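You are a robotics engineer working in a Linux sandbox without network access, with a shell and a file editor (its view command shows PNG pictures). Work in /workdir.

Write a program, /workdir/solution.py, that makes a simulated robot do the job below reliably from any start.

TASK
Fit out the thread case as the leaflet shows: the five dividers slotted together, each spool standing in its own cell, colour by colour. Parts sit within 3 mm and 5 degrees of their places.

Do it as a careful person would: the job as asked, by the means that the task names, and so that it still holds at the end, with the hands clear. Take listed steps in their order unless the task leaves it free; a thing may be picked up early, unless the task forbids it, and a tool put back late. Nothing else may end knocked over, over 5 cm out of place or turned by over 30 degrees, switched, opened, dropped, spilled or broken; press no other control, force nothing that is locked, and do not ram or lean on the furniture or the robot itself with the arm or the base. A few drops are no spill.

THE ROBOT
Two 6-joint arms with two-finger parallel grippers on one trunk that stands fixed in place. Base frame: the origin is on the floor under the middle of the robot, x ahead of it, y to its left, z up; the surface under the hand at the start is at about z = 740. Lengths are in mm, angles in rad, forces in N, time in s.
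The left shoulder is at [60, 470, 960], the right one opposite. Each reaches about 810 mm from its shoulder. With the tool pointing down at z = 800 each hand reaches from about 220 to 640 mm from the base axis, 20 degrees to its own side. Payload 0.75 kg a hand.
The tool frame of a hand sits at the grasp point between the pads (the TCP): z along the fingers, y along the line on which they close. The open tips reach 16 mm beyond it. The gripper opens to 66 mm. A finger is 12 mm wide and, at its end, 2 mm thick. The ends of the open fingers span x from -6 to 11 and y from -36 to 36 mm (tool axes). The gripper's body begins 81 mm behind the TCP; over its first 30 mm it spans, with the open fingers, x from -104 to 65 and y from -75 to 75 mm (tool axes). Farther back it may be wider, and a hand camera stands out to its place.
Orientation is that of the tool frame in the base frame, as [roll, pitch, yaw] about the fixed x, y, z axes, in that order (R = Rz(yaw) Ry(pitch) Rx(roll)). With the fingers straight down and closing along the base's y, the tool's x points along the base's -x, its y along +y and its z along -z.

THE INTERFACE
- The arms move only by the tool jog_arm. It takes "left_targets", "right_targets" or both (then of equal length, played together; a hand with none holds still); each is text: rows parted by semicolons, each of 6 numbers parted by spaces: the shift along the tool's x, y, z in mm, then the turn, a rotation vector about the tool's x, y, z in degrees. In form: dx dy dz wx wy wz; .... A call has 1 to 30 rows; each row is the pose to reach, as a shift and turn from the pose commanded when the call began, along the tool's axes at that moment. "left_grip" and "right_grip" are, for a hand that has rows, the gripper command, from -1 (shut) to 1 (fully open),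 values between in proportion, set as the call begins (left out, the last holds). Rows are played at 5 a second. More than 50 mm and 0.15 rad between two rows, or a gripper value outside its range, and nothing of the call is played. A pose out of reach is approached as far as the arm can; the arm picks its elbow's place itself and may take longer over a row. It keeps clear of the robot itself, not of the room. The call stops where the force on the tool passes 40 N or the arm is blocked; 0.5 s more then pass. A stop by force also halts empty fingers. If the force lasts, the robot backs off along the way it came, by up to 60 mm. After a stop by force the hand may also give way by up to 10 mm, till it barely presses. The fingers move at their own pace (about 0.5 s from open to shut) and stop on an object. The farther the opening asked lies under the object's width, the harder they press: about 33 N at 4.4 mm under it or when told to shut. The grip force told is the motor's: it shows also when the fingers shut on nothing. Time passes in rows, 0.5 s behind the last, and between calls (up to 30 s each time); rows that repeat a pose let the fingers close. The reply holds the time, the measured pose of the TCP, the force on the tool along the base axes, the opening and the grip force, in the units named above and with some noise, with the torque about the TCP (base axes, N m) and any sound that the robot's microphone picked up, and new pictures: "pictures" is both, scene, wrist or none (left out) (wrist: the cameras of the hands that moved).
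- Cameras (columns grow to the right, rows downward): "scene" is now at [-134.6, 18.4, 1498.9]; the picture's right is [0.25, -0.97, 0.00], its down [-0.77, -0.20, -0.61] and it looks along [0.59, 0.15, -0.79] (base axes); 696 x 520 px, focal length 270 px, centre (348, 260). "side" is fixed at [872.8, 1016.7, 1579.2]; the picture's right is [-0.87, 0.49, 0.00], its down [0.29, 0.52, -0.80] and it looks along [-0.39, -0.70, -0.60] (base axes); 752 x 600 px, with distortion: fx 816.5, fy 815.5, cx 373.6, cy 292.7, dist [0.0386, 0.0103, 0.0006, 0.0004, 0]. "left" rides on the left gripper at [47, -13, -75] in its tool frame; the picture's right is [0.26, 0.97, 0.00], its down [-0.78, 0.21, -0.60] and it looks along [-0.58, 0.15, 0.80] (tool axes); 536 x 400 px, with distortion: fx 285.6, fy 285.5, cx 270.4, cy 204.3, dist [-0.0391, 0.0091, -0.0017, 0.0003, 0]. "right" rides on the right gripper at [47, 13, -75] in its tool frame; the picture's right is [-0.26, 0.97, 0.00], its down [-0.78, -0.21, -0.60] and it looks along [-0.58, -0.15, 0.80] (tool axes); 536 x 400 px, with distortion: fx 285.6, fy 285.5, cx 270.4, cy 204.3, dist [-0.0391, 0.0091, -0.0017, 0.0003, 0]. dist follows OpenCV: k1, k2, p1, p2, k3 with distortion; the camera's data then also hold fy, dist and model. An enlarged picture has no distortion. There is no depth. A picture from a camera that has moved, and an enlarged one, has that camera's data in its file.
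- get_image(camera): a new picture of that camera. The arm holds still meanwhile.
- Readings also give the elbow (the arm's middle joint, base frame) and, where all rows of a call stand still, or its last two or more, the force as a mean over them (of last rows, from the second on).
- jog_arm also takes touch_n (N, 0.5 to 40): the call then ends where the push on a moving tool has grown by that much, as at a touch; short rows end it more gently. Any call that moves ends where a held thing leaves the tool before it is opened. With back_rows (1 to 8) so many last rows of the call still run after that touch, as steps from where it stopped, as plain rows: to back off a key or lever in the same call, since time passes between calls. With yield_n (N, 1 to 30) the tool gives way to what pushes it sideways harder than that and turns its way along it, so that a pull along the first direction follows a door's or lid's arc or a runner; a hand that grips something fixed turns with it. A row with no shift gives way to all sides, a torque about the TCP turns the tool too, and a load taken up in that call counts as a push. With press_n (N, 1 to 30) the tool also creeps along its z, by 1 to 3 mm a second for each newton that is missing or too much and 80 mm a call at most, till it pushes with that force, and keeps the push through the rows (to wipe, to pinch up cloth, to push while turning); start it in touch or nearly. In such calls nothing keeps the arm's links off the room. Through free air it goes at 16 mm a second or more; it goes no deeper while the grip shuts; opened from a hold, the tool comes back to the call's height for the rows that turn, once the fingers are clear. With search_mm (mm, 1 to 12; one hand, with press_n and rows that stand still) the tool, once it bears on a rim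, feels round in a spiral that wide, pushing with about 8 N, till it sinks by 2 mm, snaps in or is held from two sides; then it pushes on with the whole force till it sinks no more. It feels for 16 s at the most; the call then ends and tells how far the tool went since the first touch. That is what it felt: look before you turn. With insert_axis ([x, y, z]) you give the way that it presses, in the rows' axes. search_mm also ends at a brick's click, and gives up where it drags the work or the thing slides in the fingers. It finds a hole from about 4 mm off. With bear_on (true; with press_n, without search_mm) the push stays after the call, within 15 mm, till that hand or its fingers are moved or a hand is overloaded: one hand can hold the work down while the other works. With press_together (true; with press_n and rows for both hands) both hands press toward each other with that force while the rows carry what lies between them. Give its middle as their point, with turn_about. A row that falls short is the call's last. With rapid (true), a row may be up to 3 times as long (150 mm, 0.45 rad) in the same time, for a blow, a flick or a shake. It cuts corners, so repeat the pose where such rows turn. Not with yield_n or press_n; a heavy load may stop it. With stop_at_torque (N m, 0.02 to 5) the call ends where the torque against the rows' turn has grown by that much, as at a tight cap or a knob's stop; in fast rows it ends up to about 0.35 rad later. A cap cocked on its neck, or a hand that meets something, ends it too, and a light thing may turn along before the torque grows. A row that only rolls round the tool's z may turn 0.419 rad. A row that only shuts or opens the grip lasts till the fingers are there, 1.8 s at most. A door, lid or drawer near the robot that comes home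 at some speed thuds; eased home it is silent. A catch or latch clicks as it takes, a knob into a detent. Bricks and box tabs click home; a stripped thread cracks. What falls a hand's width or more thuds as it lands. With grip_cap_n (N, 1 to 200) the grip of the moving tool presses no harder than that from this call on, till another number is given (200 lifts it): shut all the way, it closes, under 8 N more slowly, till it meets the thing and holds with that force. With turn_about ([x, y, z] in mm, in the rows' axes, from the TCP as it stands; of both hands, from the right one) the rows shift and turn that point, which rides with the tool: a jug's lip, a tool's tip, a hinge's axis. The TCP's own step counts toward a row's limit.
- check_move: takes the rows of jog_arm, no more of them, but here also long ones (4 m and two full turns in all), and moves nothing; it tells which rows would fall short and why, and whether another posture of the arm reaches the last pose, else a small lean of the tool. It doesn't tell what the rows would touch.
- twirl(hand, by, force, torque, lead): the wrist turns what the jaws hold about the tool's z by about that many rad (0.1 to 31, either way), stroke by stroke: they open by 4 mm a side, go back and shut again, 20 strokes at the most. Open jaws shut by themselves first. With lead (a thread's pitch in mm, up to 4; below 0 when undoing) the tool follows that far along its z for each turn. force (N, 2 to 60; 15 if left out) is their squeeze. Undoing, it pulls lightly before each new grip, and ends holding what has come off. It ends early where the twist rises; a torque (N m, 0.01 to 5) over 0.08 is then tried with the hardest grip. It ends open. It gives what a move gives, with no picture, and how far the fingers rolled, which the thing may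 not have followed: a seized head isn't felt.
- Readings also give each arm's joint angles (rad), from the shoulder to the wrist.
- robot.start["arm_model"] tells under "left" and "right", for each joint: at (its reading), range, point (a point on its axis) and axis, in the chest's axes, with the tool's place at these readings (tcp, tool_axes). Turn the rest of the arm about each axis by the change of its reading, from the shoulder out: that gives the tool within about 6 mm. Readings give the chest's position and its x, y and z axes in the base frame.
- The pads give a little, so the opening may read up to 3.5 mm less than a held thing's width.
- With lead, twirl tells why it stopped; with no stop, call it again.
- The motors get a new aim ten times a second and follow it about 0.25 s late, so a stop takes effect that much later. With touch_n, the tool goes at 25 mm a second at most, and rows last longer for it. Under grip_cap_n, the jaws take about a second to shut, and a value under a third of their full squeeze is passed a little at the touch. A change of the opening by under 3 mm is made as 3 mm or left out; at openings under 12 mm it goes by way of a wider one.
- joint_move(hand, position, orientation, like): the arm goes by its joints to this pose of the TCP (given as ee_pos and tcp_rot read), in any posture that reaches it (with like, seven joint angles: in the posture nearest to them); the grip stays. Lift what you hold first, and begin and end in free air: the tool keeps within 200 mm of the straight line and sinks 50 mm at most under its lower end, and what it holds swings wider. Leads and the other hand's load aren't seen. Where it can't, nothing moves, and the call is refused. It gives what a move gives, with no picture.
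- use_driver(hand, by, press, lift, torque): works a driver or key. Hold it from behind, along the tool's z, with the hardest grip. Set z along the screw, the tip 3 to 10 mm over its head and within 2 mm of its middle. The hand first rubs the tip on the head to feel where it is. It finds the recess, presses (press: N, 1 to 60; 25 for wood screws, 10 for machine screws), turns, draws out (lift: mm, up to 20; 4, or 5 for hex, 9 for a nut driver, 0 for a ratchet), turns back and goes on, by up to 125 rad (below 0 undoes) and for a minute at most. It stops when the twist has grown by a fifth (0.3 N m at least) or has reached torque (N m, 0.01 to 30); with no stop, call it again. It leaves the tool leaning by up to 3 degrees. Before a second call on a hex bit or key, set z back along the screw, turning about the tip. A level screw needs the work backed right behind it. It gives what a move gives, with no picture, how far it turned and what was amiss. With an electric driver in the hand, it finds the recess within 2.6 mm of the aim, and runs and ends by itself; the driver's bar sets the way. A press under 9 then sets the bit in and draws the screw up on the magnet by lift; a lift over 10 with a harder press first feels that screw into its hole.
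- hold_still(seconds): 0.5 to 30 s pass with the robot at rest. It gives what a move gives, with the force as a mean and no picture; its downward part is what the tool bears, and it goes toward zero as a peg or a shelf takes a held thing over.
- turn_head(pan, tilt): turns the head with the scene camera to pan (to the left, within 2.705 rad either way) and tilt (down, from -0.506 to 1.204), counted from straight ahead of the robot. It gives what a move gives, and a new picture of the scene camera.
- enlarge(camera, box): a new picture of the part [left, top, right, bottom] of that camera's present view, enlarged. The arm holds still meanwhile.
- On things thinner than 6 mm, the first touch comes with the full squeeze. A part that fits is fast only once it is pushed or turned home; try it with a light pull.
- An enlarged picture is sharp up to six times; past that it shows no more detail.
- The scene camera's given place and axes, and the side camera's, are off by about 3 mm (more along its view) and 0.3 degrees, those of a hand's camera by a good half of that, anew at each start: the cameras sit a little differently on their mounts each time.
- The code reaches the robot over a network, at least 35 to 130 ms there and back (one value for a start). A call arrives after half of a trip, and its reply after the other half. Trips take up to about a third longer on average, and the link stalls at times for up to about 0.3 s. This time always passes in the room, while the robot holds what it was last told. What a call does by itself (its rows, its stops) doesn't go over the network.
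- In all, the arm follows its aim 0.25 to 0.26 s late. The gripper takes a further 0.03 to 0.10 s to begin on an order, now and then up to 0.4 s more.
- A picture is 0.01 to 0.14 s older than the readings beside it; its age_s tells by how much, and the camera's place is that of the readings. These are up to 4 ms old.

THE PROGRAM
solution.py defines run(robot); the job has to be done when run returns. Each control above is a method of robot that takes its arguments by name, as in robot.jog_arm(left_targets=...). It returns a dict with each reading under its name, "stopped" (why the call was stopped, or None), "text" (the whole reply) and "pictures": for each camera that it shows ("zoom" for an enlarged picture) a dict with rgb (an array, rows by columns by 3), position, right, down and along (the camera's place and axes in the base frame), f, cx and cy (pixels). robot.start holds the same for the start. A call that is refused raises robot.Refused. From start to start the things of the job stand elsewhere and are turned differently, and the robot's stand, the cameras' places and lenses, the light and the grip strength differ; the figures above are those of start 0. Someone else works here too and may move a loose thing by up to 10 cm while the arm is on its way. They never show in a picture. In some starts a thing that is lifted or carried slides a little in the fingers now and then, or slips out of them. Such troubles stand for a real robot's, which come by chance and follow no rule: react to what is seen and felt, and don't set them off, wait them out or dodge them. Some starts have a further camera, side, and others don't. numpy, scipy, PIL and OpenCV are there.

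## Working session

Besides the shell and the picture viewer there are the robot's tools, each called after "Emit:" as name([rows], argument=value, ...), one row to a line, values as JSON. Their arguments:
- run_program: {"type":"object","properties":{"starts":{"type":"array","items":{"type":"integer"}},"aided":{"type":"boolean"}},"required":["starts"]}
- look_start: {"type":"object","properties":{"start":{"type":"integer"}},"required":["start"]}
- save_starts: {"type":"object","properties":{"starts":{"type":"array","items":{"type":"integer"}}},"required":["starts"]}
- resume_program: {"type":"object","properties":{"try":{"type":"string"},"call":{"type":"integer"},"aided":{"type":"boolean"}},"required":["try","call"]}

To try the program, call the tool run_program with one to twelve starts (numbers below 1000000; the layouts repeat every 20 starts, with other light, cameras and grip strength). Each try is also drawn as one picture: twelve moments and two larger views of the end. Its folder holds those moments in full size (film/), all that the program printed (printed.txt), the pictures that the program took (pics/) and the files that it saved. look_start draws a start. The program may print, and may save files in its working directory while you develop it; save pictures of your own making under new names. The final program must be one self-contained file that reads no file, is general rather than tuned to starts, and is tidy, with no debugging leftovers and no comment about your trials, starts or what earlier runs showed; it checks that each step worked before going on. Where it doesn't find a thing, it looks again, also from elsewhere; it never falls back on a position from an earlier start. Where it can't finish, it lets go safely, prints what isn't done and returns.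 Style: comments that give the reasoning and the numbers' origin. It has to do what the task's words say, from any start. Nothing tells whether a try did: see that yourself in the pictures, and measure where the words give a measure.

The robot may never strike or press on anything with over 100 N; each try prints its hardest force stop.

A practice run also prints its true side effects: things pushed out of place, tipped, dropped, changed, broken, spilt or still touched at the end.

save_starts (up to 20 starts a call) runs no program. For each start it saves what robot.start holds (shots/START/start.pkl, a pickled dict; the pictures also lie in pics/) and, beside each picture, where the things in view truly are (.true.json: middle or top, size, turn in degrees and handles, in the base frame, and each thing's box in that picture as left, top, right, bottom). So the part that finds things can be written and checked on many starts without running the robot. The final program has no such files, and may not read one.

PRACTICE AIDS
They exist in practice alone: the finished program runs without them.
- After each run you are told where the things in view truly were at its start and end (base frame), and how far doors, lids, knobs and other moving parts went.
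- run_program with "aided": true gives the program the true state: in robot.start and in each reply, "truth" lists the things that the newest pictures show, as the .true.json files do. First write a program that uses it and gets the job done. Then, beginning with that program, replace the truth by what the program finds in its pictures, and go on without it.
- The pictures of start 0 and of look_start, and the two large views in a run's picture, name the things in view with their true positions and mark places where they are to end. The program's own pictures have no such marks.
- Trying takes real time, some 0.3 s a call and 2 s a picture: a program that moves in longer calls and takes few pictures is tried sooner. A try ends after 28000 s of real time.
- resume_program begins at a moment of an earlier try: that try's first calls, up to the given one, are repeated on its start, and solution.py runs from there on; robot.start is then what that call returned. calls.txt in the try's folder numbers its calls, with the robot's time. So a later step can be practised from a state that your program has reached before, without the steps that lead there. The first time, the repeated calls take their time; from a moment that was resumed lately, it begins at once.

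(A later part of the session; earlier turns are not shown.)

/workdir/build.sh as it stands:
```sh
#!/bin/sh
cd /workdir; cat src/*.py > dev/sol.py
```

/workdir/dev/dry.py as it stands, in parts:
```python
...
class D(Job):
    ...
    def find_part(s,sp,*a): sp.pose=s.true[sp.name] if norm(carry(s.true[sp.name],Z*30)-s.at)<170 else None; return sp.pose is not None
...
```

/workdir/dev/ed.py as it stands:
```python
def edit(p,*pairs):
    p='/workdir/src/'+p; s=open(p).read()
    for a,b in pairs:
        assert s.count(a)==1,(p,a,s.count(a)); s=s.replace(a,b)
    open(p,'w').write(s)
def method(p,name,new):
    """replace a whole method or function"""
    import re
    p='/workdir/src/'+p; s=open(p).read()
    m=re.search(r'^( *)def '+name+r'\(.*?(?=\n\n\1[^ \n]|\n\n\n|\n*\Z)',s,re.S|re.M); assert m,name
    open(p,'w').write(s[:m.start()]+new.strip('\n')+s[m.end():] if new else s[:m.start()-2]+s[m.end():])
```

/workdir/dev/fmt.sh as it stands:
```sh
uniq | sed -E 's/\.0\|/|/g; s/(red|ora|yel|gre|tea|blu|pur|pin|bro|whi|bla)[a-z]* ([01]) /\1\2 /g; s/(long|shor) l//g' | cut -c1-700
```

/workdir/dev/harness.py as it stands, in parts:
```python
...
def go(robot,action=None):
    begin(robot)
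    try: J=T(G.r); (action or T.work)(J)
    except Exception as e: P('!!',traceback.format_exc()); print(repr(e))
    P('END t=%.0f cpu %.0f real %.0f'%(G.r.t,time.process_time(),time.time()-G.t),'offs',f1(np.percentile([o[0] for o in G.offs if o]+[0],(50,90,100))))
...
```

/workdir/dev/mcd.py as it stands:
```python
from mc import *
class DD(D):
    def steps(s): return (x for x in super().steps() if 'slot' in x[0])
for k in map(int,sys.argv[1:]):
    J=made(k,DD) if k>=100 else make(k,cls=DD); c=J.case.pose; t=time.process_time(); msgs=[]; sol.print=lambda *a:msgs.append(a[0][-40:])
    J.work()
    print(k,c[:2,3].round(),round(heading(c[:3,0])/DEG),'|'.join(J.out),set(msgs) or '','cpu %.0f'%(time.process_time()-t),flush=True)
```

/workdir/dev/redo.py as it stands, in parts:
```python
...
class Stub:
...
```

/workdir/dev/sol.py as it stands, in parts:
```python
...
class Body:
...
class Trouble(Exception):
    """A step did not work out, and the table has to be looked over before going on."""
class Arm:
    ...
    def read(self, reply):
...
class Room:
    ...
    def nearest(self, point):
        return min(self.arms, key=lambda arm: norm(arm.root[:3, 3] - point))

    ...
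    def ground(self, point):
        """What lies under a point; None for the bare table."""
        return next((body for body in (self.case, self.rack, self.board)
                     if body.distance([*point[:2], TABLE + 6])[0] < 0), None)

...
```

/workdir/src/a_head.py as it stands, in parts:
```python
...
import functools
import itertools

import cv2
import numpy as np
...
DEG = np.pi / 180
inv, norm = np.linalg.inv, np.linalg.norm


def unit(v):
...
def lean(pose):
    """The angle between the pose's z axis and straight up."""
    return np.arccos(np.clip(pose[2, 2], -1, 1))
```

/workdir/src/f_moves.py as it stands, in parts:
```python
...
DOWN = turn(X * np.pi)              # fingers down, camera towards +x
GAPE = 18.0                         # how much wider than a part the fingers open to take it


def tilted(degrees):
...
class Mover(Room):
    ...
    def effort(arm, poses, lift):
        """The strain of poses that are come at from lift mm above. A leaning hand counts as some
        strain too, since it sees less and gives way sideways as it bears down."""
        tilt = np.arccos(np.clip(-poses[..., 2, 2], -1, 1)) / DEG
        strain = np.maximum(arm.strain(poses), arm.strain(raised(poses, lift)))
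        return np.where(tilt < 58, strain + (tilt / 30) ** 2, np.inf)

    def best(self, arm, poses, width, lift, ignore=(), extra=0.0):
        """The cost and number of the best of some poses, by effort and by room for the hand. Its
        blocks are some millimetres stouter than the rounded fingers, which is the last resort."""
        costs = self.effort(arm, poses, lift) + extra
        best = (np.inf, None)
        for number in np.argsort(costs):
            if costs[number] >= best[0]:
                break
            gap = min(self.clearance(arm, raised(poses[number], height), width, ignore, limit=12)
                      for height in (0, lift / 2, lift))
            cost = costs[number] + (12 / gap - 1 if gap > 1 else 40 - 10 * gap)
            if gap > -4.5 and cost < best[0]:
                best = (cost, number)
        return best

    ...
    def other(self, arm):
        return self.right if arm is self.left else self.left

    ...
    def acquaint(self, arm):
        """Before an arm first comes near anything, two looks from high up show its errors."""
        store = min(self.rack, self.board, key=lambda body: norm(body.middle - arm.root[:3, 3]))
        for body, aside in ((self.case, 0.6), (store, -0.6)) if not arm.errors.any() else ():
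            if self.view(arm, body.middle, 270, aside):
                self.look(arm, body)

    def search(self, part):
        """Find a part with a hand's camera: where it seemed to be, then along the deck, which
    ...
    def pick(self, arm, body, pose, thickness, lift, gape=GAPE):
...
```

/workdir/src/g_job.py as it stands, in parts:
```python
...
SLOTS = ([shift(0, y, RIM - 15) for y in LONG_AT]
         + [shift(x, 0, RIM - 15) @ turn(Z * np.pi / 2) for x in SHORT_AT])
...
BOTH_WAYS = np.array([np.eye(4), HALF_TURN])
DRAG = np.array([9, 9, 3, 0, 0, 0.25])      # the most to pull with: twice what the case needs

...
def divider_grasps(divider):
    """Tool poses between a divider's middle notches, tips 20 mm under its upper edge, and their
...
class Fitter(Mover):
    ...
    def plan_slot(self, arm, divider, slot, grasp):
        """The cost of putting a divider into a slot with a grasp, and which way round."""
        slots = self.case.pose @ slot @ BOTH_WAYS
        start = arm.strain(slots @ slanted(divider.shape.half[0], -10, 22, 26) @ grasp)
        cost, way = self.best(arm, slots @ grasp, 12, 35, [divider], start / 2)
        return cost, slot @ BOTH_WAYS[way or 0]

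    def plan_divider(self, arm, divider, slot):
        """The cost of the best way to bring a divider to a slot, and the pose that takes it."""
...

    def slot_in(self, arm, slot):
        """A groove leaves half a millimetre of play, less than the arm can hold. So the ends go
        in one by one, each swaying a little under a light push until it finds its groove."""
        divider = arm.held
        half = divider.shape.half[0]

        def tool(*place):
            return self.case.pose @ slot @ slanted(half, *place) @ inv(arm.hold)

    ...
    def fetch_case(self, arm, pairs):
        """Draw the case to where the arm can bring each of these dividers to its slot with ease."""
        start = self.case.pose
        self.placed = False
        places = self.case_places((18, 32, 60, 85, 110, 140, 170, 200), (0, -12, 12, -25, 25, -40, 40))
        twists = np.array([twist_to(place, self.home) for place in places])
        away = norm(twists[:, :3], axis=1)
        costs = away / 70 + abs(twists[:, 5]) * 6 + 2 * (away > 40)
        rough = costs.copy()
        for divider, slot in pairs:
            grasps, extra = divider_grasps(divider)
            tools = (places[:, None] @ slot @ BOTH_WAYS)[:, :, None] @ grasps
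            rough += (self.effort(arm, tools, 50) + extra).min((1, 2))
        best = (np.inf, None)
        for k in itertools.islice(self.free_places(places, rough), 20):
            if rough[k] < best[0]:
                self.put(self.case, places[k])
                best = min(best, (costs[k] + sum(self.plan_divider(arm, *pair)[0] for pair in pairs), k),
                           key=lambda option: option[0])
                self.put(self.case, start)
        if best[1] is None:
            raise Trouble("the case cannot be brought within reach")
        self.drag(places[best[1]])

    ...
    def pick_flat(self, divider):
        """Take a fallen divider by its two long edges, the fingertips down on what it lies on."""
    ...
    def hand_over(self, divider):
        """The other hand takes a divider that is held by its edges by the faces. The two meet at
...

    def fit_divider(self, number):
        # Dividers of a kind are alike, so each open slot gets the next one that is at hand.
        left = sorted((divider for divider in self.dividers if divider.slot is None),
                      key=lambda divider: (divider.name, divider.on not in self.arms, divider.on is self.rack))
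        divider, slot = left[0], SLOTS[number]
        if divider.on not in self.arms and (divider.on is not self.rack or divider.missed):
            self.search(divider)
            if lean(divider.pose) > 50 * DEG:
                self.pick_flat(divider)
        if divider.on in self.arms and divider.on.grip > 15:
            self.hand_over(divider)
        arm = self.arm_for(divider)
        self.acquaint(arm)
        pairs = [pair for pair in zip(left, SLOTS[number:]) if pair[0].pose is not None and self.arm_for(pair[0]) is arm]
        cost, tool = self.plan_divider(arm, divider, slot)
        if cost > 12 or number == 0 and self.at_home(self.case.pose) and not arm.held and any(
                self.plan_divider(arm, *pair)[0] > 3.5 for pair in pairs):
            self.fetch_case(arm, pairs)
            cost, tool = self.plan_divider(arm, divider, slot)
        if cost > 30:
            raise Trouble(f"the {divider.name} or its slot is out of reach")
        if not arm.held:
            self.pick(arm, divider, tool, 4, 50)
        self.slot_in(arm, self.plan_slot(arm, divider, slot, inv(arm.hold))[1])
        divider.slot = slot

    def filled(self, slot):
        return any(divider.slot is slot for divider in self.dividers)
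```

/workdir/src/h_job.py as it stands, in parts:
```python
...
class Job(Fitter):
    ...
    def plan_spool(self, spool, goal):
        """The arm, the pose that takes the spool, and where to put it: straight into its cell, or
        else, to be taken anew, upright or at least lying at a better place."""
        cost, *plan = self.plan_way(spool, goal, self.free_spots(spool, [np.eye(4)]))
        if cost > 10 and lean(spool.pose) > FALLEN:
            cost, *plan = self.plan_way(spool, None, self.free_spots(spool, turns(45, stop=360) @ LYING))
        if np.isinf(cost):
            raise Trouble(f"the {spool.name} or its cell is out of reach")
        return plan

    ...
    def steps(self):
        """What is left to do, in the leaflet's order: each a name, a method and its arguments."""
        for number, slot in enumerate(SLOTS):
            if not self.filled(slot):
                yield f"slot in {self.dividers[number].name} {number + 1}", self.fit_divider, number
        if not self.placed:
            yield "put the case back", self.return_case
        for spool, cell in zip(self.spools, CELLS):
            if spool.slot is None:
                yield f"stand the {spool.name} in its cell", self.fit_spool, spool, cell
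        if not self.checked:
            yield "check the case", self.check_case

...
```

```bash
cd /workdir/dev; python3 - <<'E'
from ed import *
edit('h_job.py',('''        if cost > 10 and lean(spool.pose) > FALLEN:''','''        if cost > (11 if spool.source is None else CRAMPED) and lean(spool.pose) > FALLEN:'''),
('''        for number, slot in enumerate(SLOTS):
            if not self.filled(slot):
                yield f"slot in {self.dividers[number].name} {number + 1}", self.fit_divider, number
''','''        for number in range(len(SLOTS) - len(self.open_slots()), len(SLOTS)):
            yield f"slot in {self.dividers[number].name} {number + 1}", self.fit_divider
'''))
edit('f_moves.py',('''else 40 - 10 * gap)''','''else CRAMPED + 10 * (1 - gap))'''),
('''open to take it
''','''open to take it
CRAMPED = 30.0                      # the cost of a pose without room; an easy one costs about 1
'''))
edit('g_job.py',('''    def slot_in(self, arm, slot):''','''    def open_slots(self):
        """The dividers still to go in, each with a slot. Those of a kind are alike, so whichever
        is at hand goes first. The slots nearest the rack stay open longest, for passing on."""
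        dividers = [divider for divider in self.dividers if divider.slot is None]
        dividers.sort(key=lambda one: (one.name, one.on not in self.arms, one.on is self.rack))
        shoulder = (inv(self.case.pose) @ self.nearest(self.rack.middle).root)[:3, 3]
        slots = [slot for slot in SLOTS if all(one.slot is not slot for one in self.dividers)]
        slots.sort(key=lambda slot: (slot[1, 0], -norm(slot[:3, 3] - shoulder)))
        return list(zip(dividers, slots))

    def plan_passage(self, arm, divider, slot):
        """As plan_divider, and the slot to go to: that one, or else a nearer one from which the
        other arm can take the divider on."""
        direct = (*self.plan_divider(arm, divider, slot), slot)
        near = [near for one, near in self.open_slots() if one.name == divider.name][-1]
        if direct[0] < PASSING or near is slot:
            return direct
        cost, tool = self.plan_divider(arm, divider, near)
        waiting = Body(divider.name, divider.shape, self.case.pose @ near)
        cost += PASSING + self.plan_divider(self.other(arm), waiting, slot)[0]
        return min(direct, (cost, tool, near), key=first)

    def slot_in(self, arm, slot):'''),
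('''DRAG = np''','''PASSING = 4.0                       # the cost of passing a divider on to the other arm
DRAG = np'''),
('''        for divider, slot in pairs:
            grasps, extra = divider_grasps(divider)
            tools = (places[:, None] @ slot @ BOTH_WAYS)[:, :, None] @ grasps
            rough += (self.effort(arm, tools, 50) + extra).min((1, 2))
''','''        for _, kind in itertools.groupby(pairs, key=lambda pair: pair[0].name):
            dividers, slots = zip(*kind)
            grasps, extra = divider_grasps(dividers[-1])
            tools = ((places[:, None] @ slots)[:, :, None] @ BOTH_WAYS)[:, :, :, None] @ grasps
            own, onward = ((self.effort(one, tools, 50) + extra).min((2, 3)).T
                           for one in (arm, self.other(arm)))
            rough += np.minimum(own, own.min(0) + PASSING + onward).sum(0)
'''),
('''sum(self.plan_divider(arm, *pair)[0] for pair in pairs), k),
                           key=lambda option: option[0])''','''sum(self.plan_passage(arm, *pair)[0] for pair in pairs), k),
                           key=first)'''))
method('g_job.py','filled','')
method('g_job.py','arm_for','''
    def arm_for(self, divider, slot):
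        if divider.on in self.arms:
            return divider.on
        arm = self.nearest(divider.middle)
        if self.ground(divider.middle) is not self.case:
            return arm
        return min(arm, self.other(arm), key=lambda one: self.plan_divider(one, divider, slot)[0])
''')
method('g_job.py','fit_divider','''
    def fit_divider(self):
        divider, slot = self.open_slots()[0]
        if divider.on not in self.arms and (divider.on is not self.rack or divider.missed):
            self.search(divider)
            if lean(divider.pose) > 50 * DEG:
                self.pick_flat(divider)
        if divider.on in self.arms and divider.on.grip > 15:
            self.hand_over(divider)
        arm = self.arm_for(divider, slot)
        self.acquaint(arm)
        # An empty case is easiest to move, so that is the time to see to all five.
        pairs = [pair for pair in self.open_slots() if pair[0] is divider
                 or pair[0].on is self.rack and self.arm_for(*pair) is arm]
        wanted, limit = (pairs, 3.5) if len(pairs) == len(SLOTS) and not arm.held else (pairs[:1], 14)
        if any(self.plan_passage(arm, *pair)[0] > limit for pair in wanted):
            self.fetch_case(arm, pairs)
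        slot = self.open_slots()[0][1]
        cost, tool, goal = self.plan_passage(arm, divider, slot)
        if np.isinf(cost):
            raise Trouble(f"the {divider.name} or its slot is out of reach")
        if not arm.held:
            self.pick(arm, divider, tool, 4, 50)
        self.slot_in(arm, self.plan_slot(arm, divider, goal, inv(arm.hold))[1])
        if goal is slot:
            divider.slot = slot
''')
edit('a_head.py',('''import itertools
''','''import itertools
import operator
'''),('''inv, norm = np.linalg.inv, np.linalg.norm
''','''inv, norm = np.linalg.inv, np.linalg.norm
first = operator.itemgetter(0)
'''))
E
cd ../src; grep -n 'first' *.py | grep -v '"""\|#' | cut -c1-140; grep -n 'key=lambda [a-z]*: [a-z]*\[0\])' *.py | wc -l
```

```text
a_head.py:22:first = operator.itemgetter(0)
c_fit.py:79:            first = hit[0] < distance[near]
c_fit.py:80:            near = near[first]
c_fit.py:81:            distance[near], stuff[near] = hit[0][first], hit[1][first]
c_fit.py:82:            face[near] = hit[2][first] + 100 * number
d_arm.py:203:        for first in range(0, len(path), 30):
d_arm.py:207:            for q, self.push in zip(path[first:first + 30], pushes[first:]):
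e_room.py:246:        first = self.home is None
e_room.py:247:        if first:
e_room.py:255:        if first:
g_job.py:73:        return min(direct, (cost, tool, near), key=first)
g_job.py:202:                           key=first)
h_job.py:50:            first, second = (np.unravel_index(leg[place].argmin(), leg.shape[1:]) for leg in (there, onward))
h_job.py:51:            needed = [(0, *first), (place, *first)] + [(place, *second), (1, *second)] * int(place > 1)
h_job.py:56:                self.note(spool.name, first[0], ANGLES[first[1]], total[place].round(1), "" if place == 1 else places[place][:2,
h_job.py:57:                return there[place].min(), self.arms[first[0]], tools[0, first[1], checked[0, *first]], GAPES[first[1]], places[
8
```

```bash
cd /workdir/src; sed -i 's/^first = operator.itemgetter(0)/by_score = operator.itemgetter(0)   # options are tuples that begin with their cost or merit/' a_head.py; sed -i -E 's/key=first\)/key=by_score)/; s/key=lambda ([a-z]*): \1\[0\]\)/key=by_score)/' *.py; cd ..; ./build.sh; cd dev
sed -i 's/    J=made(k,DD) if k>=100 else make(k,cls=DD);/    J=made(k,DD) if k%1000>=100 else make(k%20,cls=DD); g=np.random.default_rng(k)\n    for a in J.arms*(k>=1000): a.errors=g.normal(size=30)*a.DOUBT*0.8; a.update()\n   /' mcd.py
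(python3 mcd.py 7 1007 2007 3007 146 1004 1013 1014 1008 $(seq 200 240) > o1 & python3 mcd.py $(seq 151 199) > o2; wait); cat o1 o2 | grep -E '(long|shor) (r|l 3)|\{|DRAG.*DRAG' | sh fmt.sh | sed -E 's/ -?(26|0)\|/|/g; s/\.//g; s/ +/ /g'; cat o1 o2 | wc -l
```

```text
49Traceback (most recent call last):
  File "/workdir/dev/mcd.py", line 8, in <module>
    J.work()
    ~~~~~~^^
  File "/workdir/dev/sol.py", line 1889, in work
    method(*arguments)
    ~~~~~~^^^^^^^^^^^^
  File "/workdir/dev/sol.py", line 1657, in fit_divider
    self.search(divider)
    ~~~~~~~~~~~^^^^^^^^^
  File "/workdir/dev/sol.py", line 1354, in search
    if self.find_part(part, pictures, TopView(pictures[:1], 3 if part in self.spools else 6)):
       ~~~~~~~~~~~~~~^^^^^^^^^^^^^^^^^^^^^^^^^^^^^^^^^^^^^^^^^^^^^^^^^^^^^^^^^^^^^^^^^^^^^^^^
  File "/workdir/dev/dry.py", line 22, in find_part
    def find_part(s,sp,*a): sp.pose=s.true[sp.name] if norm(carry(s.true[sp.name],Z*30)-s.at)<170 else None; return sp.pose is not None
                                                                  ~~~~~~^^^^^^^^^
KeyError: 'short divider'
```

```bash
cd /workdir/dev; python3 - <<'E'
s=open('dry.py').read()
s=s.replace("    def find_part(s,sp,*a): sp.pose=","    def find_part(s,sp,*a):\n        if sp in s.dividers: return True\n        sp.pose=")
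open('dry.py','w').write(s)
E
(python3 mcd.py 7 1007 2007 3007 146 1004 1013 1014 1008 $(seq 200 230) > o1 & python3 mcd.py $(seq 231 270) > o2; wait); cat o1 o2 | grep -E '(long|shor) (r|l 3)|\{|DRAG.*DRAG' | sh fmt.sh | sed -E 's/ -?(26|0)\|/|/g; s/\.//g; s/ +/ /g'; cat o1 o2 | wc -l
```

```text
7 [ 423 -130] -99 case r 0|DRAG [-95 55 0]| 12| 0| 0|shor r 0| 12| 0 00 cpu 6
1007 [ 423 -130] -99 case r 0|DRAG [-95 55 -0]| 12| 0| 0|shor r 0| 12| 0 00 cpu 5
2007 [ 423 -130] -99 case r 0|DRAG [-95 55 0]| 12| 0| 0|shor r 0| 12| 0 00 cpu 5
3007 [ 423 -130] -99 case r 0|DRAG [-95 55 0]| 12| 0| 0|shor r 0| 22| 0 00 cpu 6
146 [ 410 -128] -34 case r 0|DRAG [-30 52 -40]| 12| 12| 0|shor r 0| 0|shor r 0| 0 00 cpu 16
206 [415 -75] 30 case r 0|DRAG [-52 30 0]| 0|long r 0| 0| 12| 12| 12 00 cpu 14
228 [418 -83] -90 case r 0|DRAG [-106 28 0]| 0| 0| 0|shor r 0| 12| 0 00 cpu 11
241 [ 493 -120] 80 case r 0|DRAG [-135 36 0]| 22| 12| 12|shor r 0| 22| 12 00 cpu 4
244 [401 -48] 89 case r 0|DRAG [-85 0 -0]| 0| 0| 0|shor r 0| 0| 0 00 cpu 10
80
```

Emit:
run_program(starts=[87,84,74,75,68,69,78,76], aided=true)

```text
start 87: the program ran to its end; ended at 0 s after 0 calls; force stops 0; side effects: none; picture: runs/013_start87/film.png
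truly, at the start (base frame, mm): thread case middle [415.0, -128.0, 761.0], turned -99.0 degrees; long divider middle [365.0, 273.0, 763.0], turned 25.0 degrees; long divider middle [426.0, 142.0, 763.0], turned 25.0 degrees; short divider middle [380.0, 240.0, 763.0], turned 25.0 degrees; short divider middle [395.0, 208.0, 763.0], turned 25.0 degrees; short divider middle [411.0, 175.0, 763.0], turned 25.0 degrees; cotton spool middle [430.0, -405.0, 778.0], turned -91.0 degrees; cotton spool middle [206.0, -491.0, 757.0], turned 87.0 degrees; cotton spool middle [500.0, -339.0, 778.0], turned -91.0 degrees; cotton spool middle [362.0, -404.0, 778.0], turned -91.0 degrees; cotton spool middle [497.0, -475.0, 778.0], turned -91.0 degrees; cotton spool middle [263.0, -330.0, 778.0], turned 74.0 degrees; cotton spool middle [361.0, -472.0, 778.0], turned -91.0 degrees; cotton spool middle [498.0, -407.0, 778.0], turned -91.0 degrees; cotton spool middle [364.0, -336.0, 778.0], turned -91.0 degrees; cotton spool middle [436.0, -305.0, 778.0], turned 2.0 degrees
truly, at the end (base frame, mm): thread case middle [415.0, -128.0, 761.0], turned -99.0 degrees; long divider middle [365.0, 273.0, 763.0], turned 25.0 degrees; long divider middle [426.0, 142.0, 763.0], turned 25.0 degrees; short divider middle [380.0, 240.0, 763.0], turned 25.0 degrees; short divider middle [395.0, 208.0, 763.0], turned 25.0 degrees; short divider middle [411.0, 175.0, 763.0], turned 25.0 degrees; cotton spool middle [430.0, -405.0, 778.0], turned -91.0 degrees; cotton spool middle [206.0, -491.0, 757.0], turned 87.0 degrees; cotton spool middle [500.0, -339.0, 778.0], turned -91.0 degrees; cotton spool middle [362.0, -404.0, 778.0], turned -91.0 degrees; cotton spool middle [497.0, -475.0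, 778.0], turned -91.0 degrees; cotton spool middle [263.0, -330.0, 778.0], turned 74.0 degrees; cotton spool middle [361.0, -472.0, 778.0], turned -91.0 degrees; cotton spool middle [498.0, -407.0, 778.0], turned -91.0 degrees; cotton spool middle [364.0, -336.0, 778.0], turned -91.0 degrees; cotton spool middle [436.0, -305.0, 778.0], turned 2.0 degrees
LinAlgError('0-dimensional array given. Array must be at least two-dimensional')

start 84: the program ran to its end; ended at 0 s after 0 calls; force stops 0; side effects: none; picture: runs/013_start84/film.png
truly, at the start (base frame, mm): thread case middle [554.0, -24.0, 761.0], turned -100.0 degrees; long divider middle [507.0, 339.0, 763.0], turned -16.0 degrees; long divider middle [468.0, 201.0, 763.0], turned -16.0 degrees; short divider middle [497.0, 305.0, 763.0], turned -16.0 degrees; short divider middle [488.0, 270.0, 763.0], turned -16.0 degrees; short divider middle [478.0, 235.0, 763.0], turned -16.0 degrees; cotton spool middle [534.0, -350.0, 778.0], turned -90.0 degrees; cotton spool middle [398.0, -417.0, 778.0], turned -90.0 degrees; cotton spool middle [601.0, -254.0, 778.0], turned -7.0 degrees; cotton spool middle [466.0, -350.0, 778.0], turned -90.0 degrees; cotton spool middle [620.0, -416.0, 778.0], turned -90.0 degrees; cotton spool middle [389.0, -255.0, 778.0], turned 30.0 degrees; cotton spool middle [466.0, -418.0, 778.0], turned -90.0 degrees; cotton spool middle [602.0, -350.0, 778.0], turned -90.0 degrees; cotton spool middle [467.0, -282.0, 778.0], turned -90.0 degrees; cotton spool middle [535.0, -282.0, 778.0], turned -90.0 degrees
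truly, at the end (base frame, mm): thread case middle [554.0, -24.0, 761.0], turned -100.0 degrees; long divider middle [507.0, 339.0, 763.0], turned -16.0 degrees; long divider middle [468.0, 201.0, 763.0], turned -16.0 degrees; short divider middle [497.0, 305.0, 763.0], turned -16.0 degrees; short divider middle [488.0, 270.0, 763.0], turned -16.0 degrees; short divider middle [478.0, 235.0, 763.0], turned -16.0 degrees; cotton spool middle [534.0, -350.0, 778.0], turned -90.0 degrees; cotton spool middle [398.0, -417.0, 778.0], turned -90.0 degrees; cotton spool middle [601.0, -254.0, 778.0], turned -7.0 degrees; cotton spool middle [466.0, -350.0, 778.0], turned -90.0 degrees; cotton spool middle [620.0, -416.0, 778.0], turned -90.0 degrees; cotton spool middle [389.0, -255.0, 778.0], turned 30.0 degrees; cotton spool middle [466.0, -418.0, 778.0], turned -90.0 degrees; cotton spool middle [602.0, -350.0, 778.0], turned -90.0 degrees; cotton spool middle [467.0, -282.0, 778.0], turned -90.0 degrees; cotton spool middle [535.0, -282.0, 778.0], turned -90.0 degrees
LinAlgError('0-dimensional array given. Array must be at least two-dimensional')

start 74: the program ran to its end; ended at 0 s after 0 calls; force stops 0; side effects: none; picture: runs/013_start74/film.png
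truly, at the start (base frame, mm): thread case middle [513.0, -46.0, 761.0], turned -179.0 degrees; long divider middle [512.0, 324.0, 763.0], turned -18.0 degrees; long divider middle [468.0, 187.0, 763.0], turned -18.0 degrees; short divider middle [501.0, 289.0, 763.0], turned -18.0 degrees; short divider middle [490.0, 255.0, 763.0], turned -18.0 degrees; short divider middle [479.0, 221.0, 763.0], turned -18.0 degrees; cotton spool middle [484.0, -350.0, 778.0], turned -90.0 degrees; cotton spool middle [323.0, -421.0, 778.0], turned -136.0 degrees; cotton spool middle [543.0, -247.0, 778.0], turned 129.0 degrees; cotton spool middle [416.0, -350.0, 778.0], turned -90.0 degrees; cotton spool middle [740.0, -302.0, 770.0], turned 7.0 degrees; cotton spool middle [348.0, -282.0, 778.0], turned -90.0 degrees; cotton spool middle [416.0, -418.0, 778.0], turned -90.0 degrees; cotton spool middle [552.0, -350.0, 778.0], turned -90.0 degrees; cotton spool middle [416.0, -282.0, 778.0], turned -90.0 degrees; cotton spool middle [484.0, -282.0, 778.0], turned -90.0 degrees
truly, at the end (base frame, mm): thread case middle [513.0, -46.0, 761.0], turned -179.0 degrees; long divider middle [512.0, 324.0, 763.0], turned -18.0 degrees; long divider middle [468.0, 187.0, 763.0], turned -18.0 degrees; short divider middle [501.0, 289.0, 763.0], turned -18.0 degrees; short divider middle [490.0, 255.0, 763.0], turned -18.0 degrees; short divider middle [479.0, 221.0, 763.0], turned -18.0 degrees; cotton spool middle [484.0, -350.0, 778.0], turned -90.0 degrees; cotton spool middle [323.0, -421.0, 778.0], turned -136.0 degrees; cotton spool middle [543.0, -247.0, 778.0], turned 129.0 degrees; cotton spool middle [416.0, -350.0, 778.0], turned -90.0 degrees; cotton spool middle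 [740.0, -302.0, 770.0], turned 7.0 degrees; cotton spool middle [348.0, -282.0, 778.0], turned -90.0 degrees; cotton spool middle [416.0, -418.0, 778.0], turned -90.0 degrees; cotton spool middle [552.0, -350.0, 778.0], turned -90.0 degrees; cotton spool middle [416.0, -282.0, 778.0], turned -90.0 degrees; cotton spool middle [484.0, -282.0, 778.0], turned -90.0 degrees
LinAlgError('0-dimensional array given. Array must be at least two-dimensional')

start 75: the program ran to its end; ended at 0 s after 0 calls; force stops 0; side effects: none; picture: runs/013_start75/film.png
truly, at the start (base frame, mm): thread case middle [392.0, -45.0, 761.0], turned -174.0 degrees; long divider middle [424.0, 351.0, 763.0], turned 4.0 degrees; long divider middle [435.0, 207.0, 763.0], turned 4.0 degrees; short divider middle [427.0, 315.0, 763.0], turned 4.0 degrees; short divider middle [429.0, 279.0, 763.0], turned 4.0 degrees; short divider middle [432.0, 243.0, 763.0], turned 4.0 degrees; cotton spool middle [434.0, -306.0, 778.0], turned -91.0 degrees; cotton spool middle [213.0, -367.0, 757.0], turned 81.0 degrees; cotton spool middle [535.0, -216.0, 778.0], turned -24.0 degrees; cotton spool middle [366.0, -305.0, 778.0], turned -91.0 degrees; cotton spool middle [501.0, -375.0, 778.0], turned -91.0 degrees; cotton spool middle [273.0, -203.0, 778.0], turned -129.0 degrees; cotton spool middle [365.0, -373.0, 778.0], turned -91.0 degrees; cotton spool middle [510.0, -283.0, 778.0], turned -92.0 degrees; cotton spool middle [367.0, -237.0, 778.0], turned -91.0 degrees; cotton spool middle [435.0, -238.0, 778.0], turned -91.0 degrees
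truly, at the end (base frame, mm): thread case middle [392.0, -45.0, 761.0], turned -174.0 degrees; long divider middle [424.0, 351.0, 763.0], turned 4.0 degrees; long divider middle [435.0, 207.0, 763.0], turned 4.0 degrees; short divider middle [427.0, 315.0, 763.0], turned 4.0 degrees; short divider middle [429.0, 279.0, 763.0], turned 4.0 degrees; short divider middle [432.0, 243.0, 763.0], turned 4.0 degrees; cotton spool middle [434.0, -306.0, 778.0], turned -91.0 degrees; cotton spool middle [213.0, -367.0, 757.0], turned 81.0 degrees; cotton spool middle [535.0, -216.0, 778.0], turned -24.0 degrees; cotton spool middle [366.0, -305.0, 778.0], turned -91.0 degrees; cotton spool middle [501.0, -375.0, 778.0], turned -91.0 degrees; cotton spool middle [273.0, -203.0, 778.0], turned -129.0 degrees; cotton spool middle [365.0, -373.0, 778.0], turned -91.0 degrees; cotton spool middle [510.0, -283.0, 778.0], turned -92.0 degrees; cotton spool middle [367.0, -237.0, 778.0], turned -91.0 degrees; cotton spool middle [435.0, -238.0, 778.0], turned -91.0 degrees
LinAlgError('0-dimensional array given. Array must be at least two-dimensional')

start 68: the program ran to its end; ended at 0 s after 0 calls; force stops 0; side effects: none; picture: runs/013_start68/film.png
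truly, at the start (base frame, mm): thread case middle [487.0, -47.0, 761.0], turned 60.0 degrees; long divider middle [425.0, 305.0, 763.0], turned 5.0 degrees; long divider middle [437.0, 161.0, 763.0], turned 5.0 degrees; short divider middle [428.0, 269.0, 763.0], turned 5.0 degrees; short divider middle [431.0, 233.0, 763.0], turned 5.0 degrees; short divider middle [434.0, 197.0, 763.0], turned 5.0 degrees; cotton spool middle [484.0, -350.0, 778.0], turned -90.0 degrees; cotton spool middle [333.0, -503.0, 757.0], turned 4.0 degrees; cotton spool middle [542.0, -249.0, 778.0], turned -17.0 degrees; cotton spool middle [416.0, -350.0, 778.0], turned -90.0 degrees; cotton spool middle [691.0, -417.0, 770.0], turned 26.0 degrees; cotton spool middle [354.0, -275.0, 778.0], turned -128.0 degrees; cotton spool middle [411.0, -449.0, 778.0], turned 117.0 degrees; cotton spool middle [571.0, -357.0, 778.0], turned 151.0 degrees; cotton spool middle [416.0, -282.0, 778.0], turned -90.0 degrees; cotton spool middle [484.0, -282.0, 778.0], turned -90.0 degrees
truly, at the end (base frame, mm): thread case middle [487.0, -47.0, 761.0], turned 60.0 degrees; long divider middle [425.0, 305.0, 763.0], turned 5.0 degrees; long divider middle [437.0, 161.0, 763.0], turned 5.0 degrees; short divider middle [428.0, 269.0, 763.0], turned 5.0 degrees; short divider middle [431.0, 233.0, 763.0], turned 5.0 degrees; short divider middle [434.0, 197.0, 763.0], turned 5.0 degrees; cotton spool middle [484.0, -350.0, 778.0], turned -90.0 degrees; cotton spool middle [333.0, -503.0, 757.0], turned 4.0 degrees; cotton spool middle [542.0, -249.0, 778.0], turned -17.0 degrees; cotton spool middle [416.0, -350.0, 778.0], turned -90.0 degrees; cotton spool middle [691.0, -417.0, 770.0], turned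 26.0 degrees; cotton spool middle [354.0, -275.0, 778.0], turned -128.0 degrees; cotton spool middle [411.0, -449.0, 778.0], turned 117.0 degrees; cotton spool middle [571.0, -357.0, 778.0], turned 151.0 degrees; cotton spool middle [416.0, -282.0, 778.0], turned -90.0 degrees; cotton spool middle [484.0, -282.0, 778.0], turned -90.0 degrees
LinAlgError('0-dimensional array given. Array must be at least two-dimensional')

start 69: the program ran to its end; ended at 0 s after 0 calls; force stops 0; side effects: none; picture: runs/013_start69/film.png
truly, at the start (base frame, mm): thread case middle [441.0, -28.0, 761.0], turned -15.0 degrees; long divider middle [457.0, 314.0, 763.0], turned -19.0 degrees; long divider middle [411.0, 178.0, 763.0], turned -19.0 degrees; short divider middle [446.0, 280.0, 763.0], turned -19.0 degrees; short divider middle [434.0, 246.0, 763.0], turned -19.0 degrees; short divider middle [422.0, 212.0, 763.0], turned -19.0 degrees; cotton spool middle [434.0, -350.0, 778.0], turned -90.0 degrees; cotton spool middle [291.0, -448.0, 778.0], turned -157.0 degrees; cotton spool middle [590.0, -293.0, 757.0], turned -94.0 degrees; cotton spool middle [366.0, -350.0, 778.0], turned -90.0 degrees; cotton spool middle [502.0, -418.0, 778.0], turned -90.0 degrees; cotton spool middle [270.0, -255.0, 778.0], turned 92.0 degrees; cotton spool middle [366.0, -418.0, 778.0], turned -90.0 degrees; cotton spool middle [502.0, -350.0, 778.0], turned -90.0 degrees; cotton spool middle [366.0, -282.0, 778.0], turned -90.0 degrees; cotton spool middle [434.0, -282.0, 778.0], turned -90.0 degrees
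truly, at the end (base frame, mm): thread case middle [441.0, -28.0, 761.0], turned -15.0 degrees; long divider middle [457.0, 314.0, 763.0], turned -19.0 degrees; long divider middle [411.0, 178.0, 763.0], turned -19.0 degrees; short divider middle [446.0, 280.0, 763.0], turned -19.0 degrees; short divider middle [434.0, 246.0, 763.0], turned -19.0 degrees; short divider middle [422.0, 212.0, 763.0], turned -19.0 degrees; cotton spool middle [434.0, -350.0, 778.0], turned -90.0 degrees; cotton spool middle [291.0, -448.0, 778.0], turned -157.0 degrees; cotton spool middle [590.0, -293.0, 757.0], turned -94.0 degrees; cotton spool middle [366.0, -350.0, 778.0], turned -90.0 degrees; cotton spool middle [502.0, -418.0, 778.0], turned -90.0 degrees; cotton spool middle [270.0, -255.0, 778.0], turned 92.0 degrees; cotton spool middle [366.0, -418.0, 778.0], turned -90.0 degrees; cotton spool middle [502.0, -350.0, 778.0], turned -90.0 degrees; cotton spool middle [366.0, -282.0, 778.0], turned -90.0 degrees; cotton spool middle [434.0, -282.0, 778.0], turned -90.0 degrees
LinAlgError('0-dimensional array given. Array must be at least two-dimensional')

start 78: the program ran to its end; ended at 0 s after 0 calls; force stops 0; side effects: none; picture: runs/013_start78/film.png
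truly, at the start (base frame, mm): thread case middle [445.0, 21.0, 761.0], turned -93.0 degrees; long divider middle [463.0, 361.0, 763.0], turned -12.0 degrees; long divider middle [432.0, 220.0, 763.0], turned -12.0 degrees; short divider middle [455.0, 326.0, 763.0], turned -12.0 degrees; short divider middle [447.0, 291.0, 763.0], turned -12.0 degrees; short divider middle [440.0, 255.0, 763.0], turned -12.0 degrees; cotton spool middle [434.0, -250.0, 778.0], turned -90.0 degrees; cotton spool middle [298.0, -318.0, 778.0], turned -90.0 degrees; cotton spool middle [590.0, -165.0, 757.0], turned -95.0 degrees; cotton spool middle [366.0, -250.0, 778.0], turned -90.0 degrees; cotton spool middle [697.0, -245.0, 770.0], turned 126.0 degrees; cotton spool middle [289.0, -152.0, 778.0], turned 24.0 degrees; cotton spool middle [393.0, -309.0, 778.0], turned -141.0 degrees; cotton spool middle [502.0, -250.0, 778.0], turned -90.0 degrees; cotton spool middle [366.0, -182.0, 778.0], turned -90.0 degrees; cotton spool middle [434.0, -182.0, 778.0], turned -90.0 degrees
truly, at the end (base frame, mm): thread case middle [445.0, 21.0, 761.0], turned -93.0 degrees; long divider middle [463.0, 361.0, 763.0], turned -12.0 degrees; long divider middle [432.0, 220.0, 763.0], turned -12.0 degrees; short divider middle [455.0, 326.0, 763.0], turned -12.0 degrees; short divider middle [447.0, 291.0, 763.0], turned -12.0 degrees; short divider middle [440.0, 255.0, 763.0], turned -12.0 degrees; cotton spool middle [434.0, -250.0, 778.0], turned -90.0 degrees; cotton spool middle [298.0, -318.0, 778.0], turned -90.0 degrees; cotton spool middle [590.0, -165.0, 757.0], turned -95.0 degrees; cotton spool middle [366.0, -250.0, 778.0], turned -90.0 degrees; cotton spool middle [697.0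, -245.0, 770.0], turned 126.0 degrees; cotton spool middle [289.0, -152.0, 778.0], turned 24.0 degrees; cotton spool middle [393.0, -309.0, 778.0], turned -141.0 degrees; cotton spool middle [502.0, -250.0, 778.0], turned -90.0 degrees; cotton spool middle [366.0, -182.0, 778.0], turned -90.0 degrees; cotton spool middle [434.0, -182.0, 778.0], turned -90.0 degrees
LinAlgError('0-dimensional array given. Array must be at least two-dimensional')

start 76: the program ran to its end; ended at 0 s after 0 calls; force stops 0; side effects: none; picture: runs/013_start76/film.png
truly, at the start (base frame, mm): thread case middle [370.0, -17.0, 761.0], turned 31.0 degrees; long divider middle [357.0, 341.0, 763.0], turned -18.0 degrees; long divider middle [312.0, 204.0, 763.0], turned -18.0 degrees; short divider middle [345.0, 307.0, 763.0], turned -18.0 degrees; short divider middle [334.0, 273.0, 763.0], turned -18.0 degrees; short divider middle [323.0, 239.0, 763.0], turned -18.0 degrees; cotton spool middle [380.0, -303.0, 778.0], turned -93.0 degrees; cotton spool middle [241.0, -365.0, 778.0], turned -93.0 degrees; cotton spool middle [451.0, -238.0, 778.0], turned -93.0 degrees; cotton spool middle [312.0, -300.0, 778.0], turned -93.0 degrees; cotton spool middle [605.0, -352.0, 770.0], turned 4.0 degrees; cotton spool middle [215.0, -226.0, 778.0], turned -12.0 degrees; cotton spool middle [309.0, -368.0, 778.0], turned -93.0 degrees; cotton spool middle [447.0, -306.0, 778.0], turned -93.0 degrees; cotton spool middle [315.0, -232.0, 778.0], turned -93.0 degrees; cotton spool middle [383.0, -235.0, 778.0], turned -93.0 degrees
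truly, at the end (base frame, mm): thread case middle [370.0, -17.0, 761.0], turned 31.0 degrees; long divider middle [357.0, 341.0, 763.0], turned -18.0 degrees; long divider middle [312.0, 204.0, 763.0], turned -18.0 degrees; short divider middle [345.0, 307.0, 763.0], turned -18.0 degrees; short divider middle [334.0, 273.0, 763.0], turned -18.0 degrees; short divider middle [323.0, 239.0, 763.0], turned -18.0 degrees; cotton spool middle [380.0, -303.0, 778.0], turned -93.0 degrees; cotton spool middle [241.0, -365.0, 778.0], turned -93.0 degrees; cotton spool middle [451.0, -238.0, 778.0], turned -93.0 degrees; cotton spool middle [312.0, -300.0, 778.0], turned -93.0 degrees; cotton spool middle [605.0, -352.0, 770.0], turned 4.0 degrees; cotton spool middle [215.0, -226.0, 778.0], turned -12.0 degrees; cotton spool middle [309.0, -368.0, 778.0], turned -93.0 degrees; cotton spool middle [447.0, -306.0, 778.0], turned -93.0 degrees; cotton spool middle [315.0, -232.0, 778.0], turned -93.0 degrees; cotton spool middle [383.0, -235.0, 778.0], turned -93.0 degrees
LinAlgError('0-dimensional array given. Array must be at least two-dimensional')
```

```bash
cd /workdir/dev; python3 - <<'E'
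from ed import *
edit('h_job.py',('range(len(SLOTS) - len(self.open_slots()), len(SLOTS))','range(sum(divider.slot is not None for divider in self.dividers), len(SLOTS))'))
E
cat > smoke.py <<'E'
"""Replay a recorded run through the harness until the calls part ways (AssertionError = fine)."""
import os,sys; sys.path.insert(0,'/workdir/dev'); os.makedirs('/tmp/smoke',exist_ok=True); os.chdir('/tmp/smoke')
from harness import *
go(Stub(sys.argv[1] if sys.argv[1:] else '012_start61')); print(open('trace.txt').read().strip().split('\n')[-1])
E
cd ..; rm -rf runs/013_*; ./build.sh; python3 dev/smoke.py
```

```text
AssertionError((54, 'jog_arm', 'enlarge'))
[53] END t=80 cpu 10 real 10 offs 2.2 5.6 8.3
```

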